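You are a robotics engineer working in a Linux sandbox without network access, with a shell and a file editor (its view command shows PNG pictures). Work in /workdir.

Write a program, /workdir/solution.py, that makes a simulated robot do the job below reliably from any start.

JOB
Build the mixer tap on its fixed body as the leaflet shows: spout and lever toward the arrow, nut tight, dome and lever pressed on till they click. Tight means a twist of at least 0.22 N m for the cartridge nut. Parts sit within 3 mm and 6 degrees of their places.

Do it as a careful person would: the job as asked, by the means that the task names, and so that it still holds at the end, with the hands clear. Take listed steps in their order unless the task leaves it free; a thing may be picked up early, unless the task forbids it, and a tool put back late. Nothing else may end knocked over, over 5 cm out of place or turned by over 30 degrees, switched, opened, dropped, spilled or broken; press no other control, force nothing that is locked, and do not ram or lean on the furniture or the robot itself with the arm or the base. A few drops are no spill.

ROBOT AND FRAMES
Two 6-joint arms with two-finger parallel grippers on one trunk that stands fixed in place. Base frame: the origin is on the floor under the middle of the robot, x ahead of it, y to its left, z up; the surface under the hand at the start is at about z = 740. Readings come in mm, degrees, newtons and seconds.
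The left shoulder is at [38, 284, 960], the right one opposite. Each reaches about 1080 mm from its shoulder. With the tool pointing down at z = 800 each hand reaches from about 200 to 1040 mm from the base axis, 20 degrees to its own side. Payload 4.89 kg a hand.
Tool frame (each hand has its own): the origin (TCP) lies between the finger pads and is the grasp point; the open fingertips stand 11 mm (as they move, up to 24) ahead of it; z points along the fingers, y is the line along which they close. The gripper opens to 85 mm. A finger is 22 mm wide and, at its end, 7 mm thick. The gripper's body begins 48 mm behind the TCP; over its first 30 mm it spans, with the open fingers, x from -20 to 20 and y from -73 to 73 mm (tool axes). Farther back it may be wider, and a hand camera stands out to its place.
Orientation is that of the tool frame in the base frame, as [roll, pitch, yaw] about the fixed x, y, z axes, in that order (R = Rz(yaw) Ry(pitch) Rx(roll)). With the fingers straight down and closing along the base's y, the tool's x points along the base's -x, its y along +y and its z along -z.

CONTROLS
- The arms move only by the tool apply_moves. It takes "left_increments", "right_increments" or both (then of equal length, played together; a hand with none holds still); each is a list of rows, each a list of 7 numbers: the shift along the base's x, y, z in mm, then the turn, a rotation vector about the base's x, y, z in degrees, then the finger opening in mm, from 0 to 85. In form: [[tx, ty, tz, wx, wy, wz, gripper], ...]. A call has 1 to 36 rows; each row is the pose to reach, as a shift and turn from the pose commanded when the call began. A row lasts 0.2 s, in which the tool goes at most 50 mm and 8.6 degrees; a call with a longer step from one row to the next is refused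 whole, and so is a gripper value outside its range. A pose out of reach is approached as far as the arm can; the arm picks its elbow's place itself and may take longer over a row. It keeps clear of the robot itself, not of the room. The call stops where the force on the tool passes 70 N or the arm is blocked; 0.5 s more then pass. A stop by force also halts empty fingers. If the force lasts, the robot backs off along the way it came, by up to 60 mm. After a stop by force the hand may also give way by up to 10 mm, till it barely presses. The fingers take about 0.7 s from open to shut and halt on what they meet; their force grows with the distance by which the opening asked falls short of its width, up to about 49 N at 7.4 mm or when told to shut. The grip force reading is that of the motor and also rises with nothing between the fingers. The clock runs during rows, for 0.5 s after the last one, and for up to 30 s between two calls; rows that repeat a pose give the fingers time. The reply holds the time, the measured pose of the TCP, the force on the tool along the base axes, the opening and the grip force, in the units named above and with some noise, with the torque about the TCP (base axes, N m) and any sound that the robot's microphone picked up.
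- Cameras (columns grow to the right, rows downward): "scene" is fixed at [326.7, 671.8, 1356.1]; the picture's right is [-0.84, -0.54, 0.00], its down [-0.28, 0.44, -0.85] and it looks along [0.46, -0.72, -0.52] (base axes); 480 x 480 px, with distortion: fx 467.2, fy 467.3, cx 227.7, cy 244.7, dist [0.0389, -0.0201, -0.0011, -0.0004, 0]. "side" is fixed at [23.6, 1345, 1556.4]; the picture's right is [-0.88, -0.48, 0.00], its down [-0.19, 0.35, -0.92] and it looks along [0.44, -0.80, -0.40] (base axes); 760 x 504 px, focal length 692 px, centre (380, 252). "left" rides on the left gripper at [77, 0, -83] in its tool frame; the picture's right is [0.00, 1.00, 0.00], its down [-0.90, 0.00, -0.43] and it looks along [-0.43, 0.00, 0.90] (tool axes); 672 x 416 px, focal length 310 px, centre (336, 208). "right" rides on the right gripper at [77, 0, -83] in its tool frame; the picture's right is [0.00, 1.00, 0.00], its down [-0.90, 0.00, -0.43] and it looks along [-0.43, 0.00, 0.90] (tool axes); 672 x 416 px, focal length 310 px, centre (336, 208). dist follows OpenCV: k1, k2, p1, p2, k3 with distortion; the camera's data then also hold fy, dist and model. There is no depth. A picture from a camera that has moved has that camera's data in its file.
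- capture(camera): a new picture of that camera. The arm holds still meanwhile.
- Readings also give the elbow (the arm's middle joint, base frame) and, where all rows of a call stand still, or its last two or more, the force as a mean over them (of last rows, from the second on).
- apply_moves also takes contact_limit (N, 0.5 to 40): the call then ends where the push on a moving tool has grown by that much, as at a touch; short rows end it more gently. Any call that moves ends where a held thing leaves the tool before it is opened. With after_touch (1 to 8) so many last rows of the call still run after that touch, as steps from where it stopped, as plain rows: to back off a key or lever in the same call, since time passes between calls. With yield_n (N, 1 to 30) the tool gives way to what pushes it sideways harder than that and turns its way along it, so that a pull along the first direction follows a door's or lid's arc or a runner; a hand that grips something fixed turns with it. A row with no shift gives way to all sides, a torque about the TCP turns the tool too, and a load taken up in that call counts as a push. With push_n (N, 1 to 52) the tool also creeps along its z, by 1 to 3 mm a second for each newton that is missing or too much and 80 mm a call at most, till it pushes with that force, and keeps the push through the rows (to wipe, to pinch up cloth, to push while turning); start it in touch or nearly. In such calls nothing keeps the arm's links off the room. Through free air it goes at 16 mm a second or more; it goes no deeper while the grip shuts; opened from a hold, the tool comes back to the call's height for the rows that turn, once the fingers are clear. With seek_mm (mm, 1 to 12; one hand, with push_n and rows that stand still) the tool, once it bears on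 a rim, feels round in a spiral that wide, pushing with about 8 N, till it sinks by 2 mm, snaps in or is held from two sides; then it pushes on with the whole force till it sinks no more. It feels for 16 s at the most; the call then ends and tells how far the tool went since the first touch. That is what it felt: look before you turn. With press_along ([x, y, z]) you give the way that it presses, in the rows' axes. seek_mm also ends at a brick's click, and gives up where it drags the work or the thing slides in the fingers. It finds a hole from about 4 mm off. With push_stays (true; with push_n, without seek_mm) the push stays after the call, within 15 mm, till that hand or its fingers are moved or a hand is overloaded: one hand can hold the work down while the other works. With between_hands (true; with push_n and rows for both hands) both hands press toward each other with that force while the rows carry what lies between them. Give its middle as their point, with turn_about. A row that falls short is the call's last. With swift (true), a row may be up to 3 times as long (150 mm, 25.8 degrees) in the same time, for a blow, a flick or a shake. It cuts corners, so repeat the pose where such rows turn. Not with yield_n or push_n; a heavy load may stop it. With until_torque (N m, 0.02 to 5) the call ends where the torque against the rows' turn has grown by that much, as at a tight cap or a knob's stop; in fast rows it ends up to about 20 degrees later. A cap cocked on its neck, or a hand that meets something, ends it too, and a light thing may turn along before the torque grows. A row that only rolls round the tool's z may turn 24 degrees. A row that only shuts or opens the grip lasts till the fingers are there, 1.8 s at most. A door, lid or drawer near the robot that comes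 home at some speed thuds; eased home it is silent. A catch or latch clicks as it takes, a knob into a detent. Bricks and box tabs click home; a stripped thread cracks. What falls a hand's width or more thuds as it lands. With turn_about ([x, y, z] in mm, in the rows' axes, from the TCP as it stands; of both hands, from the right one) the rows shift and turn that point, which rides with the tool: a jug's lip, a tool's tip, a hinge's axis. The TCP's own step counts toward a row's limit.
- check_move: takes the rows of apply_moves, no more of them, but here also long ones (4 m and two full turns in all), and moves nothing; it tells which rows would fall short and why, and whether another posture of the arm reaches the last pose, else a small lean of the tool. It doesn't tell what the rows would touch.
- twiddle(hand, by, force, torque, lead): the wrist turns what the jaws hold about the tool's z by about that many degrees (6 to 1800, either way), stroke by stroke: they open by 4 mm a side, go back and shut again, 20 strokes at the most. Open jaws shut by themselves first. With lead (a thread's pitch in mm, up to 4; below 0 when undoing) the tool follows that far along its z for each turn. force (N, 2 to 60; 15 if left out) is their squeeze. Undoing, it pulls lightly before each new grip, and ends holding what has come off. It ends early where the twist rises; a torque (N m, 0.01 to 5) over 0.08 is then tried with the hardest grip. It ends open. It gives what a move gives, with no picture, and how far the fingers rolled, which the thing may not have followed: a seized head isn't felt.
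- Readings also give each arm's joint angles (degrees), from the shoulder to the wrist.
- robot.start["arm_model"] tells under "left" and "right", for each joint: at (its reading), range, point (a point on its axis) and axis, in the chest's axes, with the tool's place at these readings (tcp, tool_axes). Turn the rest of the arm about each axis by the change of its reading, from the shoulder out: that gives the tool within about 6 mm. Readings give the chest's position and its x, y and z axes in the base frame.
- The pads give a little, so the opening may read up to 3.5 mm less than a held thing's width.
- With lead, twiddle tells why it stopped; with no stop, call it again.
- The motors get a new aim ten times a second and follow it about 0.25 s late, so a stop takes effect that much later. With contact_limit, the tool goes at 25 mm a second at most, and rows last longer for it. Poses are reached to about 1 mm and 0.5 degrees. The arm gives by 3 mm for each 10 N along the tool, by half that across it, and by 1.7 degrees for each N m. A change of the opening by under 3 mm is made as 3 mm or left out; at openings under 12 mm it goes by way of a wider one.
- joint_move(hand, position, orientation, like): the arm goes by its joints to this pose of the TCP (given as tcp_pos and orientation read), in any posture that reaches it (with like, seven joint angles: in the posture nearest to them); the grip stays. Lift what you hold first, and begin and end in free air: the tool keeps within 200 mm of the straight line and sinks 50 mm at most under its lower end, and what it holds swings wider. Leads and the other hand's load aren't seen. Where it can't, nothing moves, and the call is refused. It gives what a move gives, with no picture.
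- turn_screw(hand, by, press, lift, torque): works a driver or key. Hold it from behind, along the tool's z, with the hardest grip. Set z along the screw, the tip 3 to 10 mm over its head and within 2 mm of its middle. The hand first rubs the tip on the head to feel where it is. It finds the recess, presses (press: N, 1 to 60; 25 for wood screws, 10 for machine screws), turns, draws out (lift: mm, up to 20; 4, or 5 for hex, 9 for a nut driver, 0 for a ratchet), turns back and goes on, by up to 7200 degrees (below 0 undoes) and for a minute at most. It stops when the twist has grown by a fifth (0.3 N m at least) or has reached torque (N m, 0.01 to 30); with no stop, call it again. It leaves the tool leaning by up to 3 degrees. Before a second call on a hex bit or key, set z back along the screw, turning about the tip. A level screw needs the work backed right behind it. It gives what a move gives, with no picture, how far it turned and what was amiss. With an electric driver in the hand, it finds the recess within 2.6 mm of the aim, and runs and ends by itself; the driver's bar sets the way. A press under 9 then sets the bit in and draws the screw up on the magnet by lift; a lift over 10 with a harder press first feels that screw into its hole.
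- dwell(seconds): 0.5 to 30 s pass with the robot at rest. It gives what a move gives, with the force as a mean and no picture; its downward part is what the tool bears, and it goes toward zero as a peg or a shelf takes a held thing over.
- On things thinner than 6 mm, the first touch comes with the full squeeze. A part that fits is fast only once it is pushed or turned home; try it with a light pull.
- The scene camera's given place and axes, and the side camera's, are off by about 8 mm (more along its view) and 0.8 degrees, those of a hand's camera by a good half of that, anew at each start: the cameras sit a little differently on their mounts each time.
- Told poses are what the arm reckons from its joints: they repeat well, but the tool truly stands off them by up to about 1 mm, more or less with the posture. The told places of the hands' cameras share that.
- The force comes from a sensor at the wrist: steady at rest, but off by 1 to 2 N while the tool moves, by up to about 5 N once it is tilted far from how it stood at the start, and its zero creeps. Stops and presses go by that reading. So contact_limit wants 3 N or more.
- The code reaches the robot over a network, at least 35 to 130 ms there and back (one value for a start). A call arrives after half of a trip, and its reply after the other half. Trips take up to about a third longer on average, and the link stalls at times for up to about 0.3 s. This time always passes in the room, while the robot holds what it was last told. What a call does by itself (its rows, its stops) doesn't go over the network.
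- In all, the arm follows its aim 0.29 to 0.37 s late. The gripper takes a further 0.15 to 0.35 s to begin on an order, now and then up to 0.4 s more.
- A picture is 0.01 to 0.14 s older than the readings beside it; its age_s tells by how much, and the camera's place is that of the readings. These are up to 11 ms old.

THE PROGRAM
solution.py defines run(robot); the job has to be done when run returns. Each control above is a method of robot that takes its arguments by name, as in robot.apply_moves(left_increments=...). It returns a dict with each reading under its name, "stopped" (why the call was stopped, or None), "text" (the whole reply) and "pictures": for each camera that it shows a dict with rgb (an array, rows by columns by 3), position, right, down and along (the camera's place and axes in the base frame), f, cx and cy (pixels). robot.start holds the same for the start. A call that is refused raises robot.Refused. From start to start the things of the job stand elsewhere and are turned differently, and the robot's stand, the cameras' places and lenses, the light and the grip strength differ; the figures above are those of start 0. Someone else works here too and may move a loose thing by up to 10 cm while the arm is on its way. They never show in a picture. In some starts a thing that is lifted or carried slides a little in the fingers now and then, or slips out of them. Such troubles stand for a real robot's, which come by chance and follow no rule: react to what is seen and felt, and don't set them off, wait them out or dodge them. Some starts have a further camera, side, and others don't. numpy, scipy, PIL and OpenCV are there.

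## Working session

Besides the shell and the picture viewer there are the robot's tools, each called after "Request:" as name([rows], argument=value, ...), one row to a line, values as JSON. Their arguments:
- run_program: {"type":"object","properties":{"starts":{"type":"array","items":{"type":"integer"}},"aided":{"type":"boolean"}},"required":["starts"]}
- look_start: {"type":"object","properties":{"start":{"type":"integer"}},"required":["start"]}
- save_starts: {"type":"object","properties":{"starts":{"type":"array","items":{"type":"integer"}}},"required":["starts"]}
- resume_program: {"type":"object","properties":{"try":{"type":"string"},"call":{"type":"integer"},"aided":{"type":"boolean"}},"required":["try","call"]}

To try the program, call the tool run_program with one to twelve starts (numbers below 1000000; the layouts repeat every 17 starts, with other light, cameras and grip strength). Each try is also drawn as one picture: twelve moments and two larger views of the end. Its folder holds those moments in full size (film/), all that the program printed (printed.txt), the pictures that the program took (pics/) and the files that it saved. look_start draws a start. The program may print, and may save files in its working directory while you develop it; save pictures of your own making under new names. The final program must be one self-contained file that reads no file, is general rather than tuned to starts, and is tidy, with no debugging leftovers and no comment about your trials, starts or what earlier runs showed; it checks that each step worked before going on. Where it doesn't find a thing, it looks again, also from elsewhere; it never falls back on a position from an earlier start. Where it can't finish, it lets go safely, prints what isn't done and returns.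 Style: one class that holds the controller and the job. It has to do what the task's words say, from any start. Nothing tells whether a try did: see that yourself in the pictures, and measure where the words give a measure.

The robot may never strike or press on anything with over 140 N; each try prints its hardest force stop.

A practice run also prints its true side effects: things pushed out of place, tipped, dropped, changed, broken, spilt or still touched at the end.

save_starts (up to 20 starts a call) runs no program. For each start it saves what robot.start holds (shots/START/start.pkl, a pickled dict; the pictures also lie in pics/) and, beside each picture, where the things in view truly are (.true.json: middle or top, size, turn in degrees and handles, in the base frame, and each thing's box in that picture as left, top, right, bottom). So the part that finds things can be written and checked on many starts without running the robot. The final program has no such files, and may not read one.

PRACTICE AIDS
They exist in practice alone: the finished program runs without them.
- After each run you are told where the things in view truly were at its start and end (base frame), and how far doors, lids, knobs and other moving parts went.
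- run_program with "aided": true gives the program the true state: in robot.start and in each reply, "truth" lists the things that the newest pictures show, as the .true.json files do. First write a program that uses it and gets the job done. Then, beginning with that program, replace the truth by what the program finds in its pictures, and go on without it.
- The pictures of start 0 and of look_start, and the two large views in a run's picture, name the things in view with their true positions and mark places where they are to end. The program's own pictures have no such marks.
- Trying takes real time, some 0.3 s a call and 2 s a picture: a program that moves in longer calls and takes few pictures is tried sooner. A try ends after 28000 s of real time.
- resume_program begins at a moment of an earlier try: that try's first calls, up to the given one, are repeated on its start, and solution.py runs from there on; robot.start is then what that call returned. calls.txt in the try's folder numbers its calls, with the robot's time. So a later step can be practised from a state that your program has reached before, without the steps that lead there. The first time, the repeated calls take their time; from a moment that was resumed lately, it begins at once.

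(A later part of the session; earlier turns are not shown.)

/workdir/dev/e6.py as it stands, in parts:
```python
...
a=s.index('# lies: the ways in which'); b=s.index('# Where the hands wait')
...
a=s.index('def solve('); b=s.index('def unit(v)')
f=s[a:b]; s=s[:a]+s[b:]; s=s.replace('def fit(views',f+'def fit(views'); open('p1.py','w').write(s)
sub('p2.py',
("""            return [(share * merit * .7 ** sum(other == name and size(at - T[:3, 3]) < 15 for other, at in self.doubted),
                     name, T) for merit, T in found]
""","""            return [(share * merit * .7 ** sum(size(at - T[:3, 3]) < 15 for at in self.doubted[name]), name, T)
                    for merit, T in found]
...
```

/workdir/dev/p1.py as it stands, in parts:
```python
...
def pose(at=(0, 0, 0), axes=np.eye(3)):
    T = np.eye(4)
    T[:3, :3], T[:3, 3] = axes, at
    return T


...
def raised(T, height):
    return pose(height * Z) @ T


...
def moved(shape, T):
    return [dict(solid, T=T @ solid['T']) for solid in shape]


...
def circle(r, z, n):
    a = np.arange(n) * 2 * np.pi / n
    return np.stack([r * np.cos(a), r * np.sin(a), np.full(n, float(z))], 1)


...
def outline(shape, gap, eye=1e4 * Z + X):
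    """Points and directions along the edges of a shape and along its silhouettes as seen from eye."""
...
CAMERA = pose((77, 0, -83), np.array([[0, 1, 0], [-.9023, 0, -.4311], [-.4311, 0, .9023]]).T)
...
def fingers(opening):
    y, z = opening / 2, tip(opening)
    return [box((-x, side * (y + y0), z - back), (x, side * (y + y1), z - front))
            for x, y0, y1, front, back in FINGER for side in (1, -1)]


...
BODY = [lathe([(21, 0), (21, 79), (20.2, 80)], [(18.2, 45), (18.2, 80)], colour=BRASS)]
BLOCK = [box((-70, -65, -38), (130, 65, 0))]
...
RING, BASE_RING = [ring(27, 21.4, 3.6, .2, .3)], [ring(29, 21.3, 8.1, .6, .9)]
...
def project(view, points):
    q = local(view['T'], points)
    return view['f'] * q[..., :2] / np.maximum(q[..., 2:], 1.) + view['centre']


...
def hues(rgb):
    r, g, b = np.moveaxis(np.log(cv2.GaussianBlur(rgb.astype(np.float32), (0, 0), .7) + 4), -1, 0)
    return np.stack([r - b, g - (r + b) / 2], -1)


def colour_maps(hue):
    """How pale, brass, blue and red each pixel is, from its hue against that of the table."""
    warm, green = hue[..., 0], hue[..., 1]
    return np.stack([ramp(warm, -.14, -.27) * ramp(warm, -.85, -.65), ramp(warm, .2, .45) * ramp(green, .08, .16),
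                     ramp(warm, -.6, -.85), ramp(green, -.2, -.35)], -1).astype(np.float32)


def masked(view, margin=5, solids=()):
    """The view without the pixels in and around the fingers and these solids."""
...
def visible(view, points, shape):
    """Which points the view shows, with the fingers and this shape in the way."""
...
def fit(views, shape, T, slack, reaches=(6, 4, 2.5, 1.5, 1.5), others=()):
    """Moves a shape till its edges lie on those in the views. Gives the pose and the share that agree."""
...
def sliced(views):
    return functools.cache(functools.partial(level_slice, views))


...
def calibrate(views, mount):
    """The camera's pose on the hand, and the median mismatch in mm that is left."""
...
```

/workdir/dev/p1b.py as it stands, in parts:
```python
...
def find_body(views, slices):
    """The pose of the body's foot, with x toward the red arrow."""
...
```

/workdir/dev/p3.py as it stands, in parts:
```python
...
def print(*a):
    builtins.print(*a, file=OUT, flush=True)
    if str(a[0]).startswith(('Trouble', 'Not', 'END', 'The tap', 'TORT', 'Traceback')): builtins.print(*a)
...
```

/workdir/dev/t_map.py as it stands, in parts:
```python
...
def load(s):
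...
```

View /tmp/a.png

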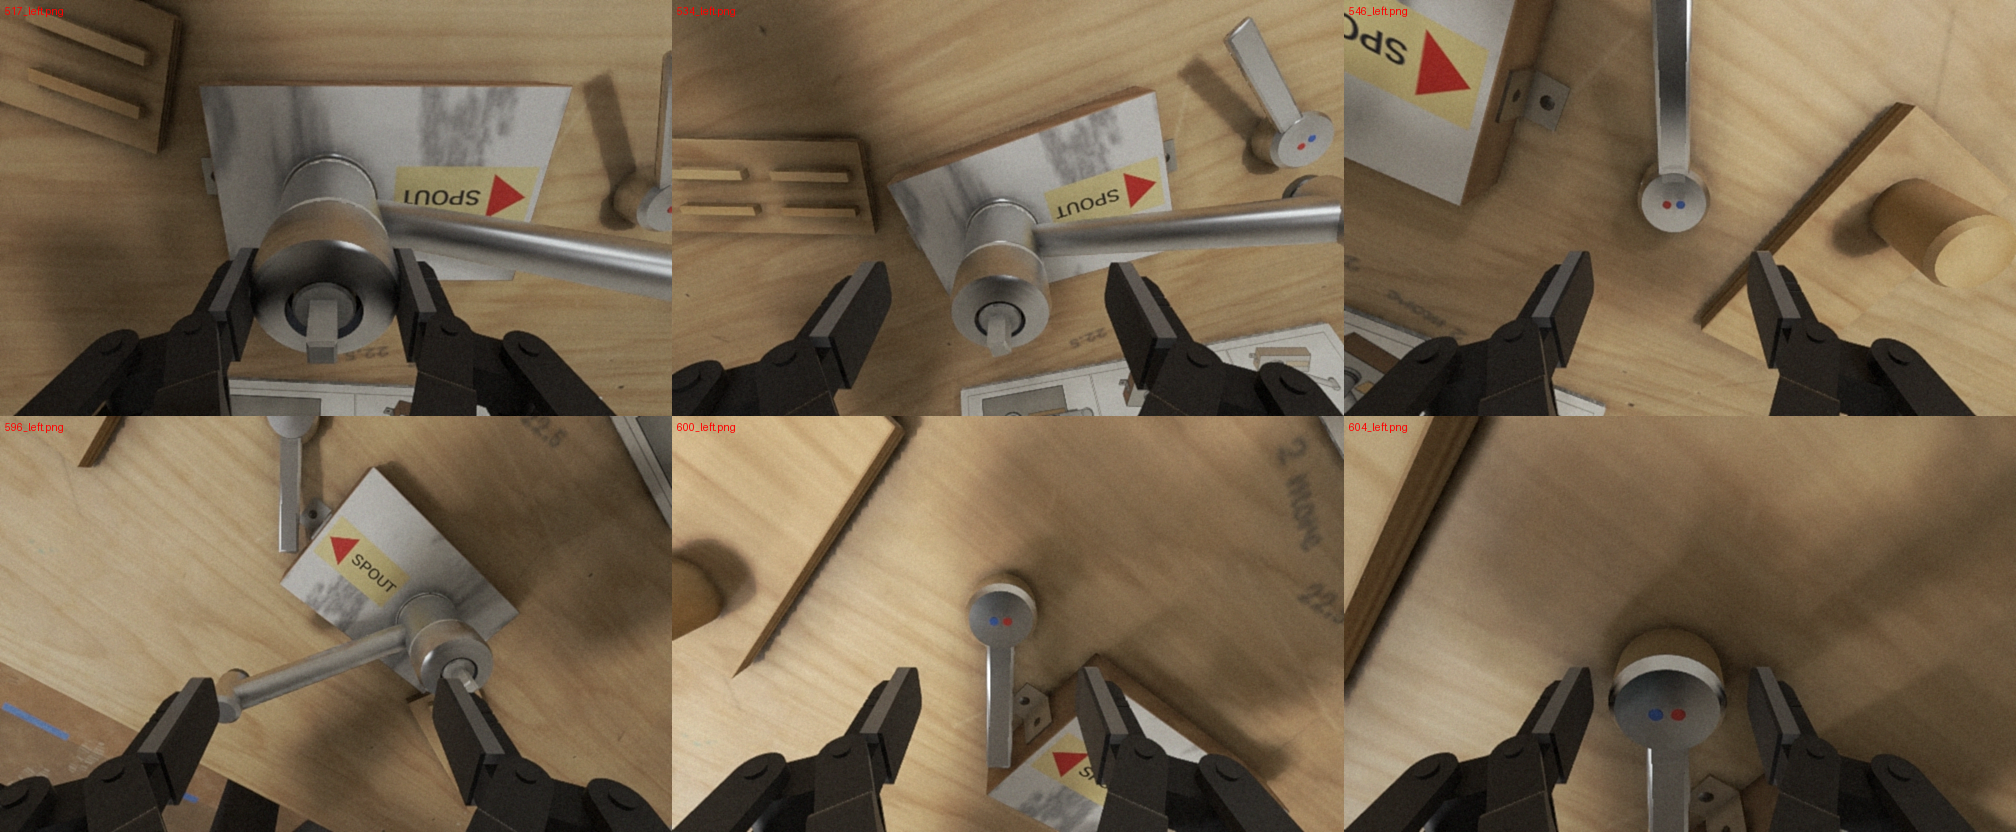

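```bash
cd /workdir/dev; cat > t_seat.py <<'E'
import sys,glob,json,os
exec(open('p1.py').read()+open('p1b.py').read())
from PIL import Image
np.set_printoptions(suppress=True,precision=2,linewidth=200)
def raw(f,w=85):
    p=json.load(open(f[:-3]+'json')); rgb=np.array(Image.open(f).convert('RGB'))
    U,_,V=np.linalg.svd(np.array([p[a] for a in('right','down','along')]).T); tool=pose(p['position'],U@V)@inv(CAMERA)
    return dict(tool=tool,f=p['f'],centre=np.array([p['cx'],p['cy']])-.5,image=np.sqrt(rgb.astype(np.float32)/255+.02),hues=hues(rgb),fingers=moved(fingers(w),tool),rgb=rgb)
def dev(v,M,wood,m=5): return masked(dict(v,T=v['tool']@M,colours=colour_maps(v['hues']-wood)),m)
d=sys.argv[1]; fs=[f for f in sorted(glob.glob(d+'/pics/*_left.png')) if not os.path.basename(f).startswith('000')]
V=[raw(f) for f in fs[:11]]; M,mm=calibrate([dev(v,CAMERA,0,24) for v in V],CAMERA); wood=np.median([v['hues'][10:240:4,100:570:4] for v in V],(0,1,2))
V=[dev(v,M,wood) for v in V]; body=find_body(V,sliced(V)); print(mm,body[:3,3])
for n in sys.argv[2:]:
    v=dev(raw(f'{d}/pics/{n}_left.png'),M,wood)
    b,q=fit([v],BODY,body,(3,3,.02,.01,.01,.01),(4,2.5,1.5,1.5)); print(n,'body',b[:3,3],q)
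    for B in (body,b):
      for lift in (0,5):
        T,q=fit([v],BASE_RING,raised(B,lift),(.02,.02,9,.02,.02,9),others=moved(BODY+BLOCK,B)); print('  ',lift,round(T[2,3]-778,1),round(q,2))
E
python t_seat.py ../runs/034_start83 085 132; grep -h -B1 "ON TAP base ring" ../runs/0[23]*/log.txt | grep find_on_tap | awk '{print $4}' | sort | tr '\n' ' '; grep -h "ON TAP base ring" ../runs/0[23]*/log.txt | awk '{print $6}' | sort -n | tr '\n' ' '
```

```text
0.3625016626246281 [774.54 220.08 778.  ]
085 body [775.36 220.03 778.  ] 0.6130229523475189
   0 2.1 0.48
   5 5.4 0.51
   0 3.6 0.56
   5 3.7 0.56
132 body [774.5  220.71 778.  ] 0.5459371505479197
   0 7.0 0.6
   5 7.1 0.6
   0 3.7 0.54
   5 8.6 0.59
q0.43 q0.51 q0.56 q0.61 q0.61 q0.64 q0.65 q0.70 q0.70 q0.70 q0.70 q0.71 q0.73 q0.73 q0.74 q0.75 q0.75 q0.76 q0.77 q0.78 q0.78 q0.79 q0.80 q0.80 q0.80 -1.7 -1.2 -0.8 -0.5 -0.5 -0.4 -0.3 -0.2 -0.2 -0.2 -0.1 -0. -0. -0. -0.0 0.03 0.1 0.1 0.2 0.2 0.2 0.35 0.4 0.4 0.43 0.5 0.6 0.7 0.7 0.8 1.4 
```

```bash
cd /workdir/dev; cat >> t_seat.py <<'E'
tiles=[]
for n in sys.argv[2:]:
    v=dev(raw(f'{d}/pics/{n}_left.png'),M,wood); b,q=fit([v],BODY,body,(3,3,.02,.01,.01,.01),(4,2.5,1.5,1.5))
    c=project(v,b[:3,3]+10*Z).astype(int); row=[]
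    for dz in (None,0,5):
        im=cv2.resize(v['rgb'][c[1]-50:c[1]+50,c[0]-55:c[0]+55],None,fx=6,fy=6,interpolation=cv2.INTER_CUBIC)
        if dz is not None:
            sh=moved(BASE_RING,raised(b,dz)); P=outline(sh,2,v['T'][:3,3])[0]; P=P[visible(v,P,sh+moved(BODY,b))]
            for u in (project(v,P)-(c-(55,50))+.5)*6: cv2.circle(im,tuple(u.astype(int)),1,(255,0,0),-1)
        row.append(im)
    tiles.append(np.hstack(row))
Image.fromarray(np.vstack(tiles)).save('/tmp/a.png')
E
python t_seat.py ../runs/034_start83 085 132 >/dev/null
```

```text
(no output)
```

View /tmp/a.png

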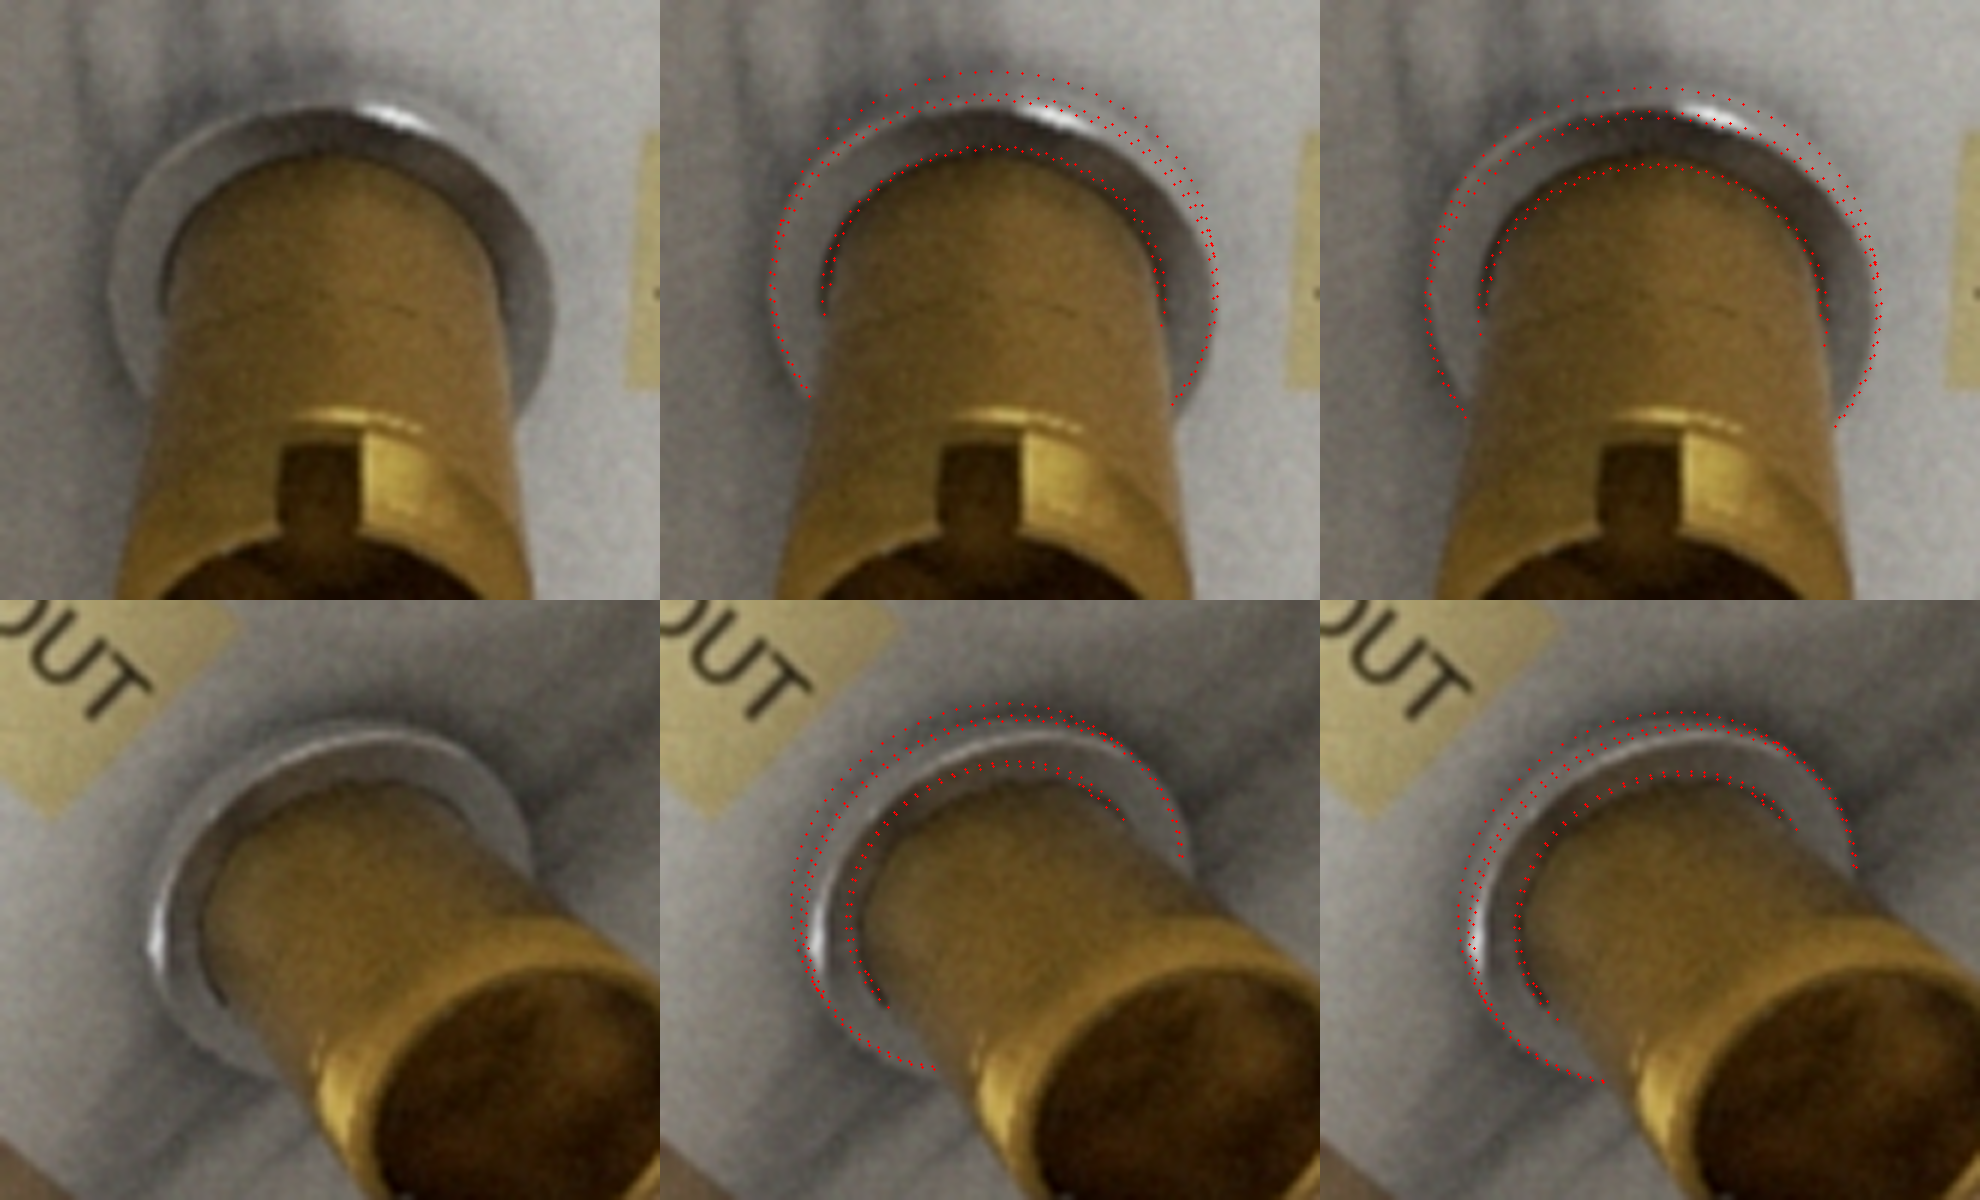

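```bash
cd /workdir; python - <<'E'
from PIL import Image, ImageDraw
import glob,os,json
sel=[f'runs/034_start83/pics/{n}_left.png' for n in (136,142,147,153,165,170,176,178,184,191,196,200)]
W=Image.new('RGB',(672*3,416*4))
for k,f in enumerate(sel):
    im=Image.open(f).convert('RGB'); ImageDraw.Draw(im).text((5,5),os.path.basename(f),fill='red'); W.paste(im,(k%3*672,k//3*416))
    print(f, json.load(open(f[:-3]+'json'))['position'])
W.save('/tmp/a.png')
E
cd dev; python t_seat.py ../runs/034_start83 136 191 >/tmp/o.txt; cat /tmp/o.txt; cp /tmp/a.png /tmp/b.png; cd ..; python - <<'E'
from PIL import Image, ImageDraw
import glob,os,json
sel=[f'runs/034_start83/pics/{n}_left.png' for n in (136,142,147,153,165,170,176,178,184,191,196,200)]
W=Image.new('RGB',(672*3,416*4))
for k,f in enumerate(sel):
    im=Image.open(f).convert('RGB'); ImageDraw.Draw(im).text((5,5),os.path.basename(f),fill='red'); W.paste(im,(k%3*672,k//3*416))
W.save('/tmp/a.png')
E
```

```text
runs/034_start83/pics/136_left.png [659.2, 178.4, 991.2]
runs/034_start83/pics/142_left.png [741.0, 252.5, 956.9]
runs/034_start83/pics/147_left.png [788.3, 234.6, 914.0]
runs/034_start83/pics/153_left.png [790.1, 235.8, 1003.7]
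runs/034_start83/pics/165_left.png [551.0, 161.5, 924.8]
runs/034_start83/pics/170_left.png [550.5, 161.1, 842.9]
runs/034_start83/pics/176_left.png [737.8, 258.5, 973.8]
runs/034_start83/pics/178_left.png [698.3, 220.7, 974.5]
runs/034_start83/pics/184_left.png [697.8, 219.8, 903.2]
runs/034_start83/pics/191_left.png [660.5, 179.6, 991.4]
runs/034_start83/pics/196_left.png [616.3, -153.1, 924.4]
runs/034_start83/pics/200_left.png [602.7, -145.0, 861.3]
0.3625016626246281 [774.54 220.08 778.  ]
136 body [775.39 220.3  778.  ] 0.6760988594013553
   0 4.2 0.56
   5 4.3 0.56
   0 2.8 0.6
   5 2.9 0.6
191 body [775.5  220.48 778.  ] 0.683272080196255
   0 -0.2 0.74
   5 -0.1 0.74
   0 -1.4 0.72
   5 -1.3 0.72
```

View /tmp/a.png

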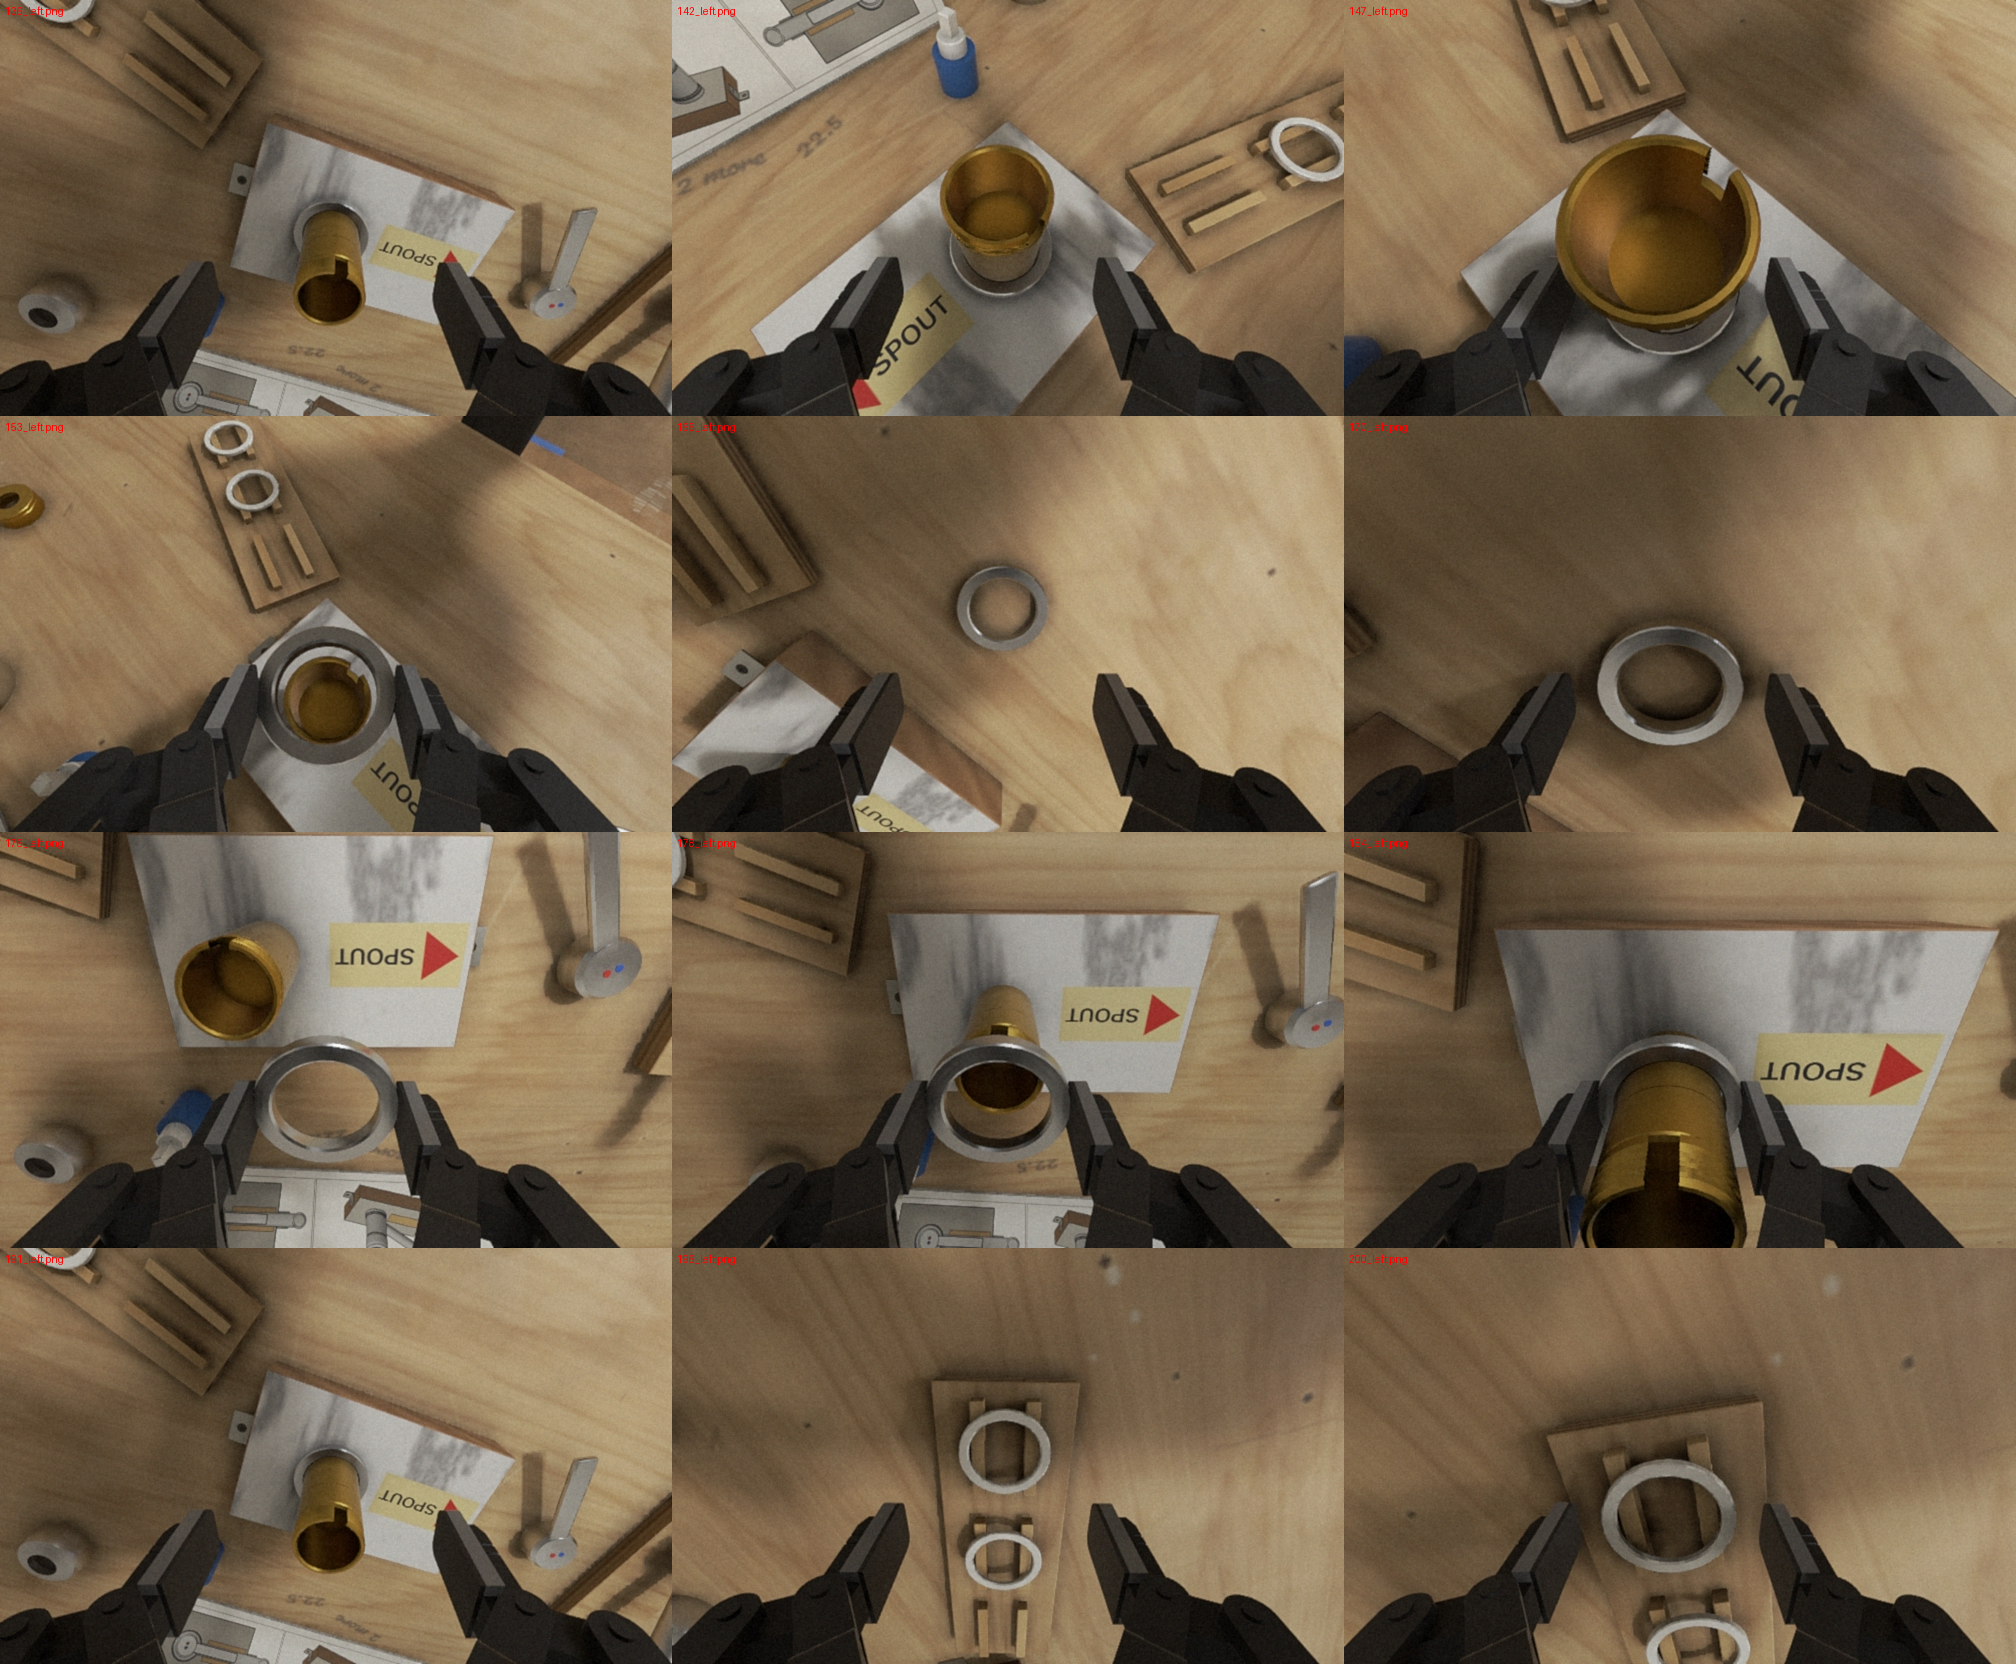

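Request:
run_program(starts=[87,88,89,90,91,92])

```text
start 87: the program ran to its end; ended at 773 s after 322 calls; force stops 0; side effects: none; picture: runs/035_start87/film.png
truly, at the start (base frame, mm): base ring middle [633.0, 75.0, 765.0], turned -72.0 degrees; slip ring middle [659.0, -6.0, 763.0], turned -72.0 degrees; slip ring middle [685.0, -87.0, 763.0], turned -72.0 degrees; swivel spout middle [623.0, 335.0, 768.0], turned 57.0 degrees; tap cartridge middle [885.0, -75.0, 775.0], turned -92.0 degrees; cartridge nut middle [873.0, 181.0, 748.0], turned 104.0 degrees; dome cover middle [854.0, 48.0, 754.0], turned -5.0 degrees; tap lever middle [882.0, 347.0, 759.0], turned 100.0 degrees; spout peg middle [760.0, 550.0, 775.0], turned -90.0 degrees
truly, at the end (base frame, mm): base ring middle [725.0, 220.0, 782.0], turned -13.0 degrees; slip ring middle [725.0, 219.0, 842.0], turned 0.0 degrees; slip ring middle [725.0, 220.0, 788.0], turned 1.0 degrees; swivel spout middle [725.0, 300.0, 836.0], turned -90.0 degrees; tap cartridge middle [724.0, 220.0, 857.0], turned -90.0 degrees; cartridge nut middle [725.0, 220.0, 856.0], turned 100.0 degrees; dome cover middle [725.0, 220.0, 859.0], turned -21.0 degrees; tap lever middle [726.0, 264.0, 894.0], turned -90.0 degrees; spout peg middle [760.0, 550.0, 775.0], turned -90.0 degrees
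The tap is built.

start 88: the program ran to its end; ended at 1326 s after 529 calls; force stops 0; side effects: none; picture: runs/035_start88/film.png
truly, at the start (base frame, mm): base ring middle [711.0, 3.0, 765.0], turned -83.0 degrees; slip ring middle [721.0, -81.0, 763.0], turned -83.0 degrees; slip ring middle [732.0, -165.0, 763.0], turned -83.0 degrees; swivel spout middle [678.0, 158.0, 768.0], turned 104.0 degrees; tap cartridge middle [804.0, -281.0, 775.0], turned -57.0 degrees; cartridge nut middle [923.0, 238.0, 748.0], turned -140.0 degrees; dome cover middle [887.0, -23.0, 754.0], turned -69.0 degrees; tap lever middle [646.0, 355.0, 759.0], turned 5.0 degrees; ring rest middle [721.0, -81.0, 750.0], turned -83.0 degrees
truly, at the end (base frame, mm): base ring middle [775.0, 170.0, 782.0], turned -3.0 degrees; slip ring middle [775.0, 169.0, 788.0], turned -23.0 degrees; slip ring middle [775.0, 170.0, 842.0], turned -136.0 degrees; swivel spout middle [776.0, 250.0, 836.0], turned -90.0 degrees; tap cartridge middle [774.0, 169.0, 857.0], turned -90.0 degrees; cartridge nut middle [775.0, 170.0, 856.0], turned 65.0 degrees; dome cover middle [775.0, 170.0, 859.0], turned 157.0 degrees; tap lever middle [775.0, 213.0, 894.0], turned -90.0 degrees; spout peg middle [810.0, 500.0, 775.0], turned -90.0 degrees
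Trouble with the upper slip ring: the upper slip ring left the fingers.
Trouble with the cartridge: the cartridge left the fingers.
Trouble with the nut: the nut is not where it was seen.
The tap is built.

start 89: the program ran to its end; ended at 1063 s after 424 calls; force stops 0; side effects: none; picture: runs/035_start89/film.png
truly, at the start (base frame, mm): base ring middle [681.0, 25.0, 765.0], turned -107.0 degrees; slip ring middle [656.0, -57.0, 763.0], turned -107.0 degrees; slip ring middle [632.0, -138.0, 763.0], turned -107.0 degrees; swivel spout middle [655.0, 386.0, 783.0], turned 106.0 degrees; tap cartridge middle [919.0, 83.0, 775.0], turned -110.0 degrees; cartridge nut middle [837.0, 186.0, 748.0], turned -92.0 degrees; dome cover middle [828.0, 64.0, 754.0], turned -141.0 degrees; tap lever middle [906.0, 318.0, 759.0], turned -72.0 degrees; ring rest middle [656.0, -57.0, 750.0], turned -107.0 degrees
truly, at the end (base frame, mm): base ring middle [725.0, 219.0, 782.0], turned -170.0 degrees; slip ring middle [725.0, 219.0, 788.0], turned -176.0 degrees; slip ring middle [725.0, 219.0, 842.0], turned -167.0 degrees; swivel spout middle [724.0, 300.0, 836.0], turned -89.0 degrees; tap cartridge middle [724.0, 219.0, 857.0], turned -90.0 degrees; cartridge nut middle [725.0, 220.0, 856.0], turned -111.0 degrees; dome cover middle [725.0, 220.0, 859.0], turned 100.0 degrees; tap lever middle [726.0, 264.0, 894.0], turned -90.0 degrees; spout peg middle [760.0, 550.0, 775.0], turned -90.0 degrees
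Trouble with the cartridge: the cartridge left the fingers.
Trouble with the dome: the dome is not where it was seen.
The tap is built.

start 90: the program ran to its end; ended at 1204 s after 485 calls; force stops 0; side effects: none; picture: runs/035_start90/film.png
truly, at the start (base frame, mm): base ring middle [714.0, -107.0, 765.0], turned -81.0 degrees; slip ring middle [728.0, -191.0, 763.0], turned -81.0 degrees; slip ring middle [742.0, -275.0, 763.0], turned -81.0 degrees; swivel spout middle [696.0, 251.0, 782.0], turned 138.0 degrees; tap cartridge middle [901.0, 134.0, 775.0], turned -58.0 degrees; cartridge nut middle [883.0, -125.0, 748.0], turned 109.0 degrees; dome cover middle [881.0, 8.0, 754.0], turned 40.0 degrees; tap lever middle [885.0, 260.0, 759.0], turned -6.0 degrees; ring rest middle [728.0, -191.0, 750.0], turned -81.0 degrees; spout peg middle [760.0, 400.0, 775.0], turned -90.0 degrees
truly, at the end (base frame, mm): base ring middle [725.0, 70.0, 782.0], turned -10.0 degrees; slip ring middle [725.0, 70.0, 842.0], turned -81.0 degrees; slip ring middle [725.0, 70.0, 788.0], turned -81.0 degrees; swivel spout middle [724.0, 150.0, 836.0], turned -90.0 degrees; tap cartridge middle [724.0, 70.0, 857.0], turned -90.0 degrees; cartridge nut middle [725.0, 70.0, 856.0], turned 78.0 degrees; dome cover middle [725.0, 70.0, 859.0], turned -5.0 degrees; tap lever middle [725.0, 114.0, 894.0], turned -90.0 degrees; spout peg middle [760.0, 400.0, 775.0], turned -90.0 degrees
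Trouble with the nut: the nut does not lie right in the fingers.
The tap is built.

start 91: the program ran to its end; ended at 1026 s after 429 calls; force stops 0; side effects: none; picture: runs/035_start91/film.png
truly, at the start (base frame, mm): base ring middle [684.0, -101.0, 765.0], turned -76.0 degrees; slip ring middle [705.0, -183.0, 763.0], turned -76.0 degrees; slip ring middle [726.0, -266.0, 763.0], turned -76.0 degrees; swivel spout middle [702.0, 236.0, 768.0], turned 24.0 degrees; tap cartridge middle [876.0, -79.0, 775.0], turned 0.0 degrees; cartridge nut middle [826.0, -268.0, 748.0], turned 158.0 degrees; dome cover middle [873.0, -182.0, 754.0], turned 118.0 degrees; tap lever middle [915.0, 206.0, 759.0], turned -61.0 degrees; ring rest middle [705.0, -183.0, 750.0], turned -76.0 degrees
truly, at the end (base frame, mm): base ring middle [775.0, 70.0, 782.0], turned -4.0 degrees; slip ring middle [775.0, 70.0, 842.0], turned -17.0 degrees; slip ring middle [775.0, 70.0, 788.0], turned -74.0 degrees; swivel spout middle [774.0, 150.0, 836.0], turned -89.0 degrees; tap cartridge middle [774.0, 70.0, 857.0], turned -90.0 degrees; cartridge nut middle [775.0, 70.0, 856.0], turned 128.0 degrees; dome cover middle [775.0, 70.0, 859.0], turned 102.0 degrees; tap lever middle [775.0, 114.0, 894.0], turned -90.0 degrees; spout peg middle [810.0, 400.0, 775.0], turned -90.0 degrees
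The tap is built.

start 92: the program ran to its end; ended at 1531 s after 594 calls; force stops 0; side effects: none; picture: runs/035_start92/film.png
truly, at the start (base frame, mm): base ring middle [704.0, -61.0, 765.0], turned -81.0 degrees; slip ring middle [718.0, -145.0, 763.0], turned -81.0 degrees; slip ring middle [732.0, -229.0, 763.0], turned -81.0 degrees; swivel spout middle [643.0, 405.0, 768.0], turned 162.0 degrees; tap cartridge middle [860.0, 64.0, 775.0], turned 153.0 degrees; cartridge nut middle [557.0, -7.0, 748.0], turned 2.0 degrees; dome cover middle [903.0, -195.0, 754.0], turned -37.0 degrees; tap lever middle [861.0, 242.0, 759.0], turned 59.0 degrees; spout peg middle [696.0, 451.0, 775.0], turned -107.0 degrees; ring rest middle [718.0, -145.0, 750.0], turned -81.0 degrees
truly, at the end (base frame, mm): base ring middle [725.0, 120.0, 782.0], turned -11.0 degrees; slip ring middle [725.0, 120.0, 788.0], turned -2.0 degrees; slip ring middle [725.0, 120.0, 842.0], turned -81.0 degrees; swivel spout middle [726.0, 200.0, 836.0], turned -90.0 degrees; tap cartridge middle [724.0, 119.0, 857.0], turned -90.0 degrees; cartridge nut middle [725.0, 120.0, 856.0], turned 18.0 degrees; dome cover middle [725.0, 120.0, 859.0], turned -51.0 degrees; tap lever middle [725.0, 164.0, 894.0], turned -90.0 degrees; spout peg middle [696.0, 451.0, 775.0], turned -107.0 degrees
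Trouble with the lever: the lever left the fingers.
Trouble with the lever: the lever is not where it was seen.
Trouble with the lever: the lever left the fingers.
Trouble with the lever: the lever is not where it was seen.
The tap is built.
```

```bash
cd /workdir; md5sum solution.py runs/03[45]_start*/solution.py | awk '{print $1}' | sort | uniq -c; python - <<'E'
from PIL import Image, ImageDraw
import glob,os
ds=sorted(glob.glob('runs/03[45]_start*'))
W=Image.new('RGB',(504*4,312*5))
for k,d in enumerate(ds):
    fs=sorted(glob.glob(d+'/pics/*_left.png'))[-2:]
    for j,f in enumerate(fs):
        im=Image.open(f).convert('RGB').resize((504,312)); ImageDraw.Draw(im).text((5,5),d[-7:]+' '+os.path.basename(f),fill='red'); W.paste(im,((k%2*2+j)*504,k//2*312))
W.save('/tmp/a.png')
E
```

```text
     11 597aec0b4f5681ca449d289462cef659
```

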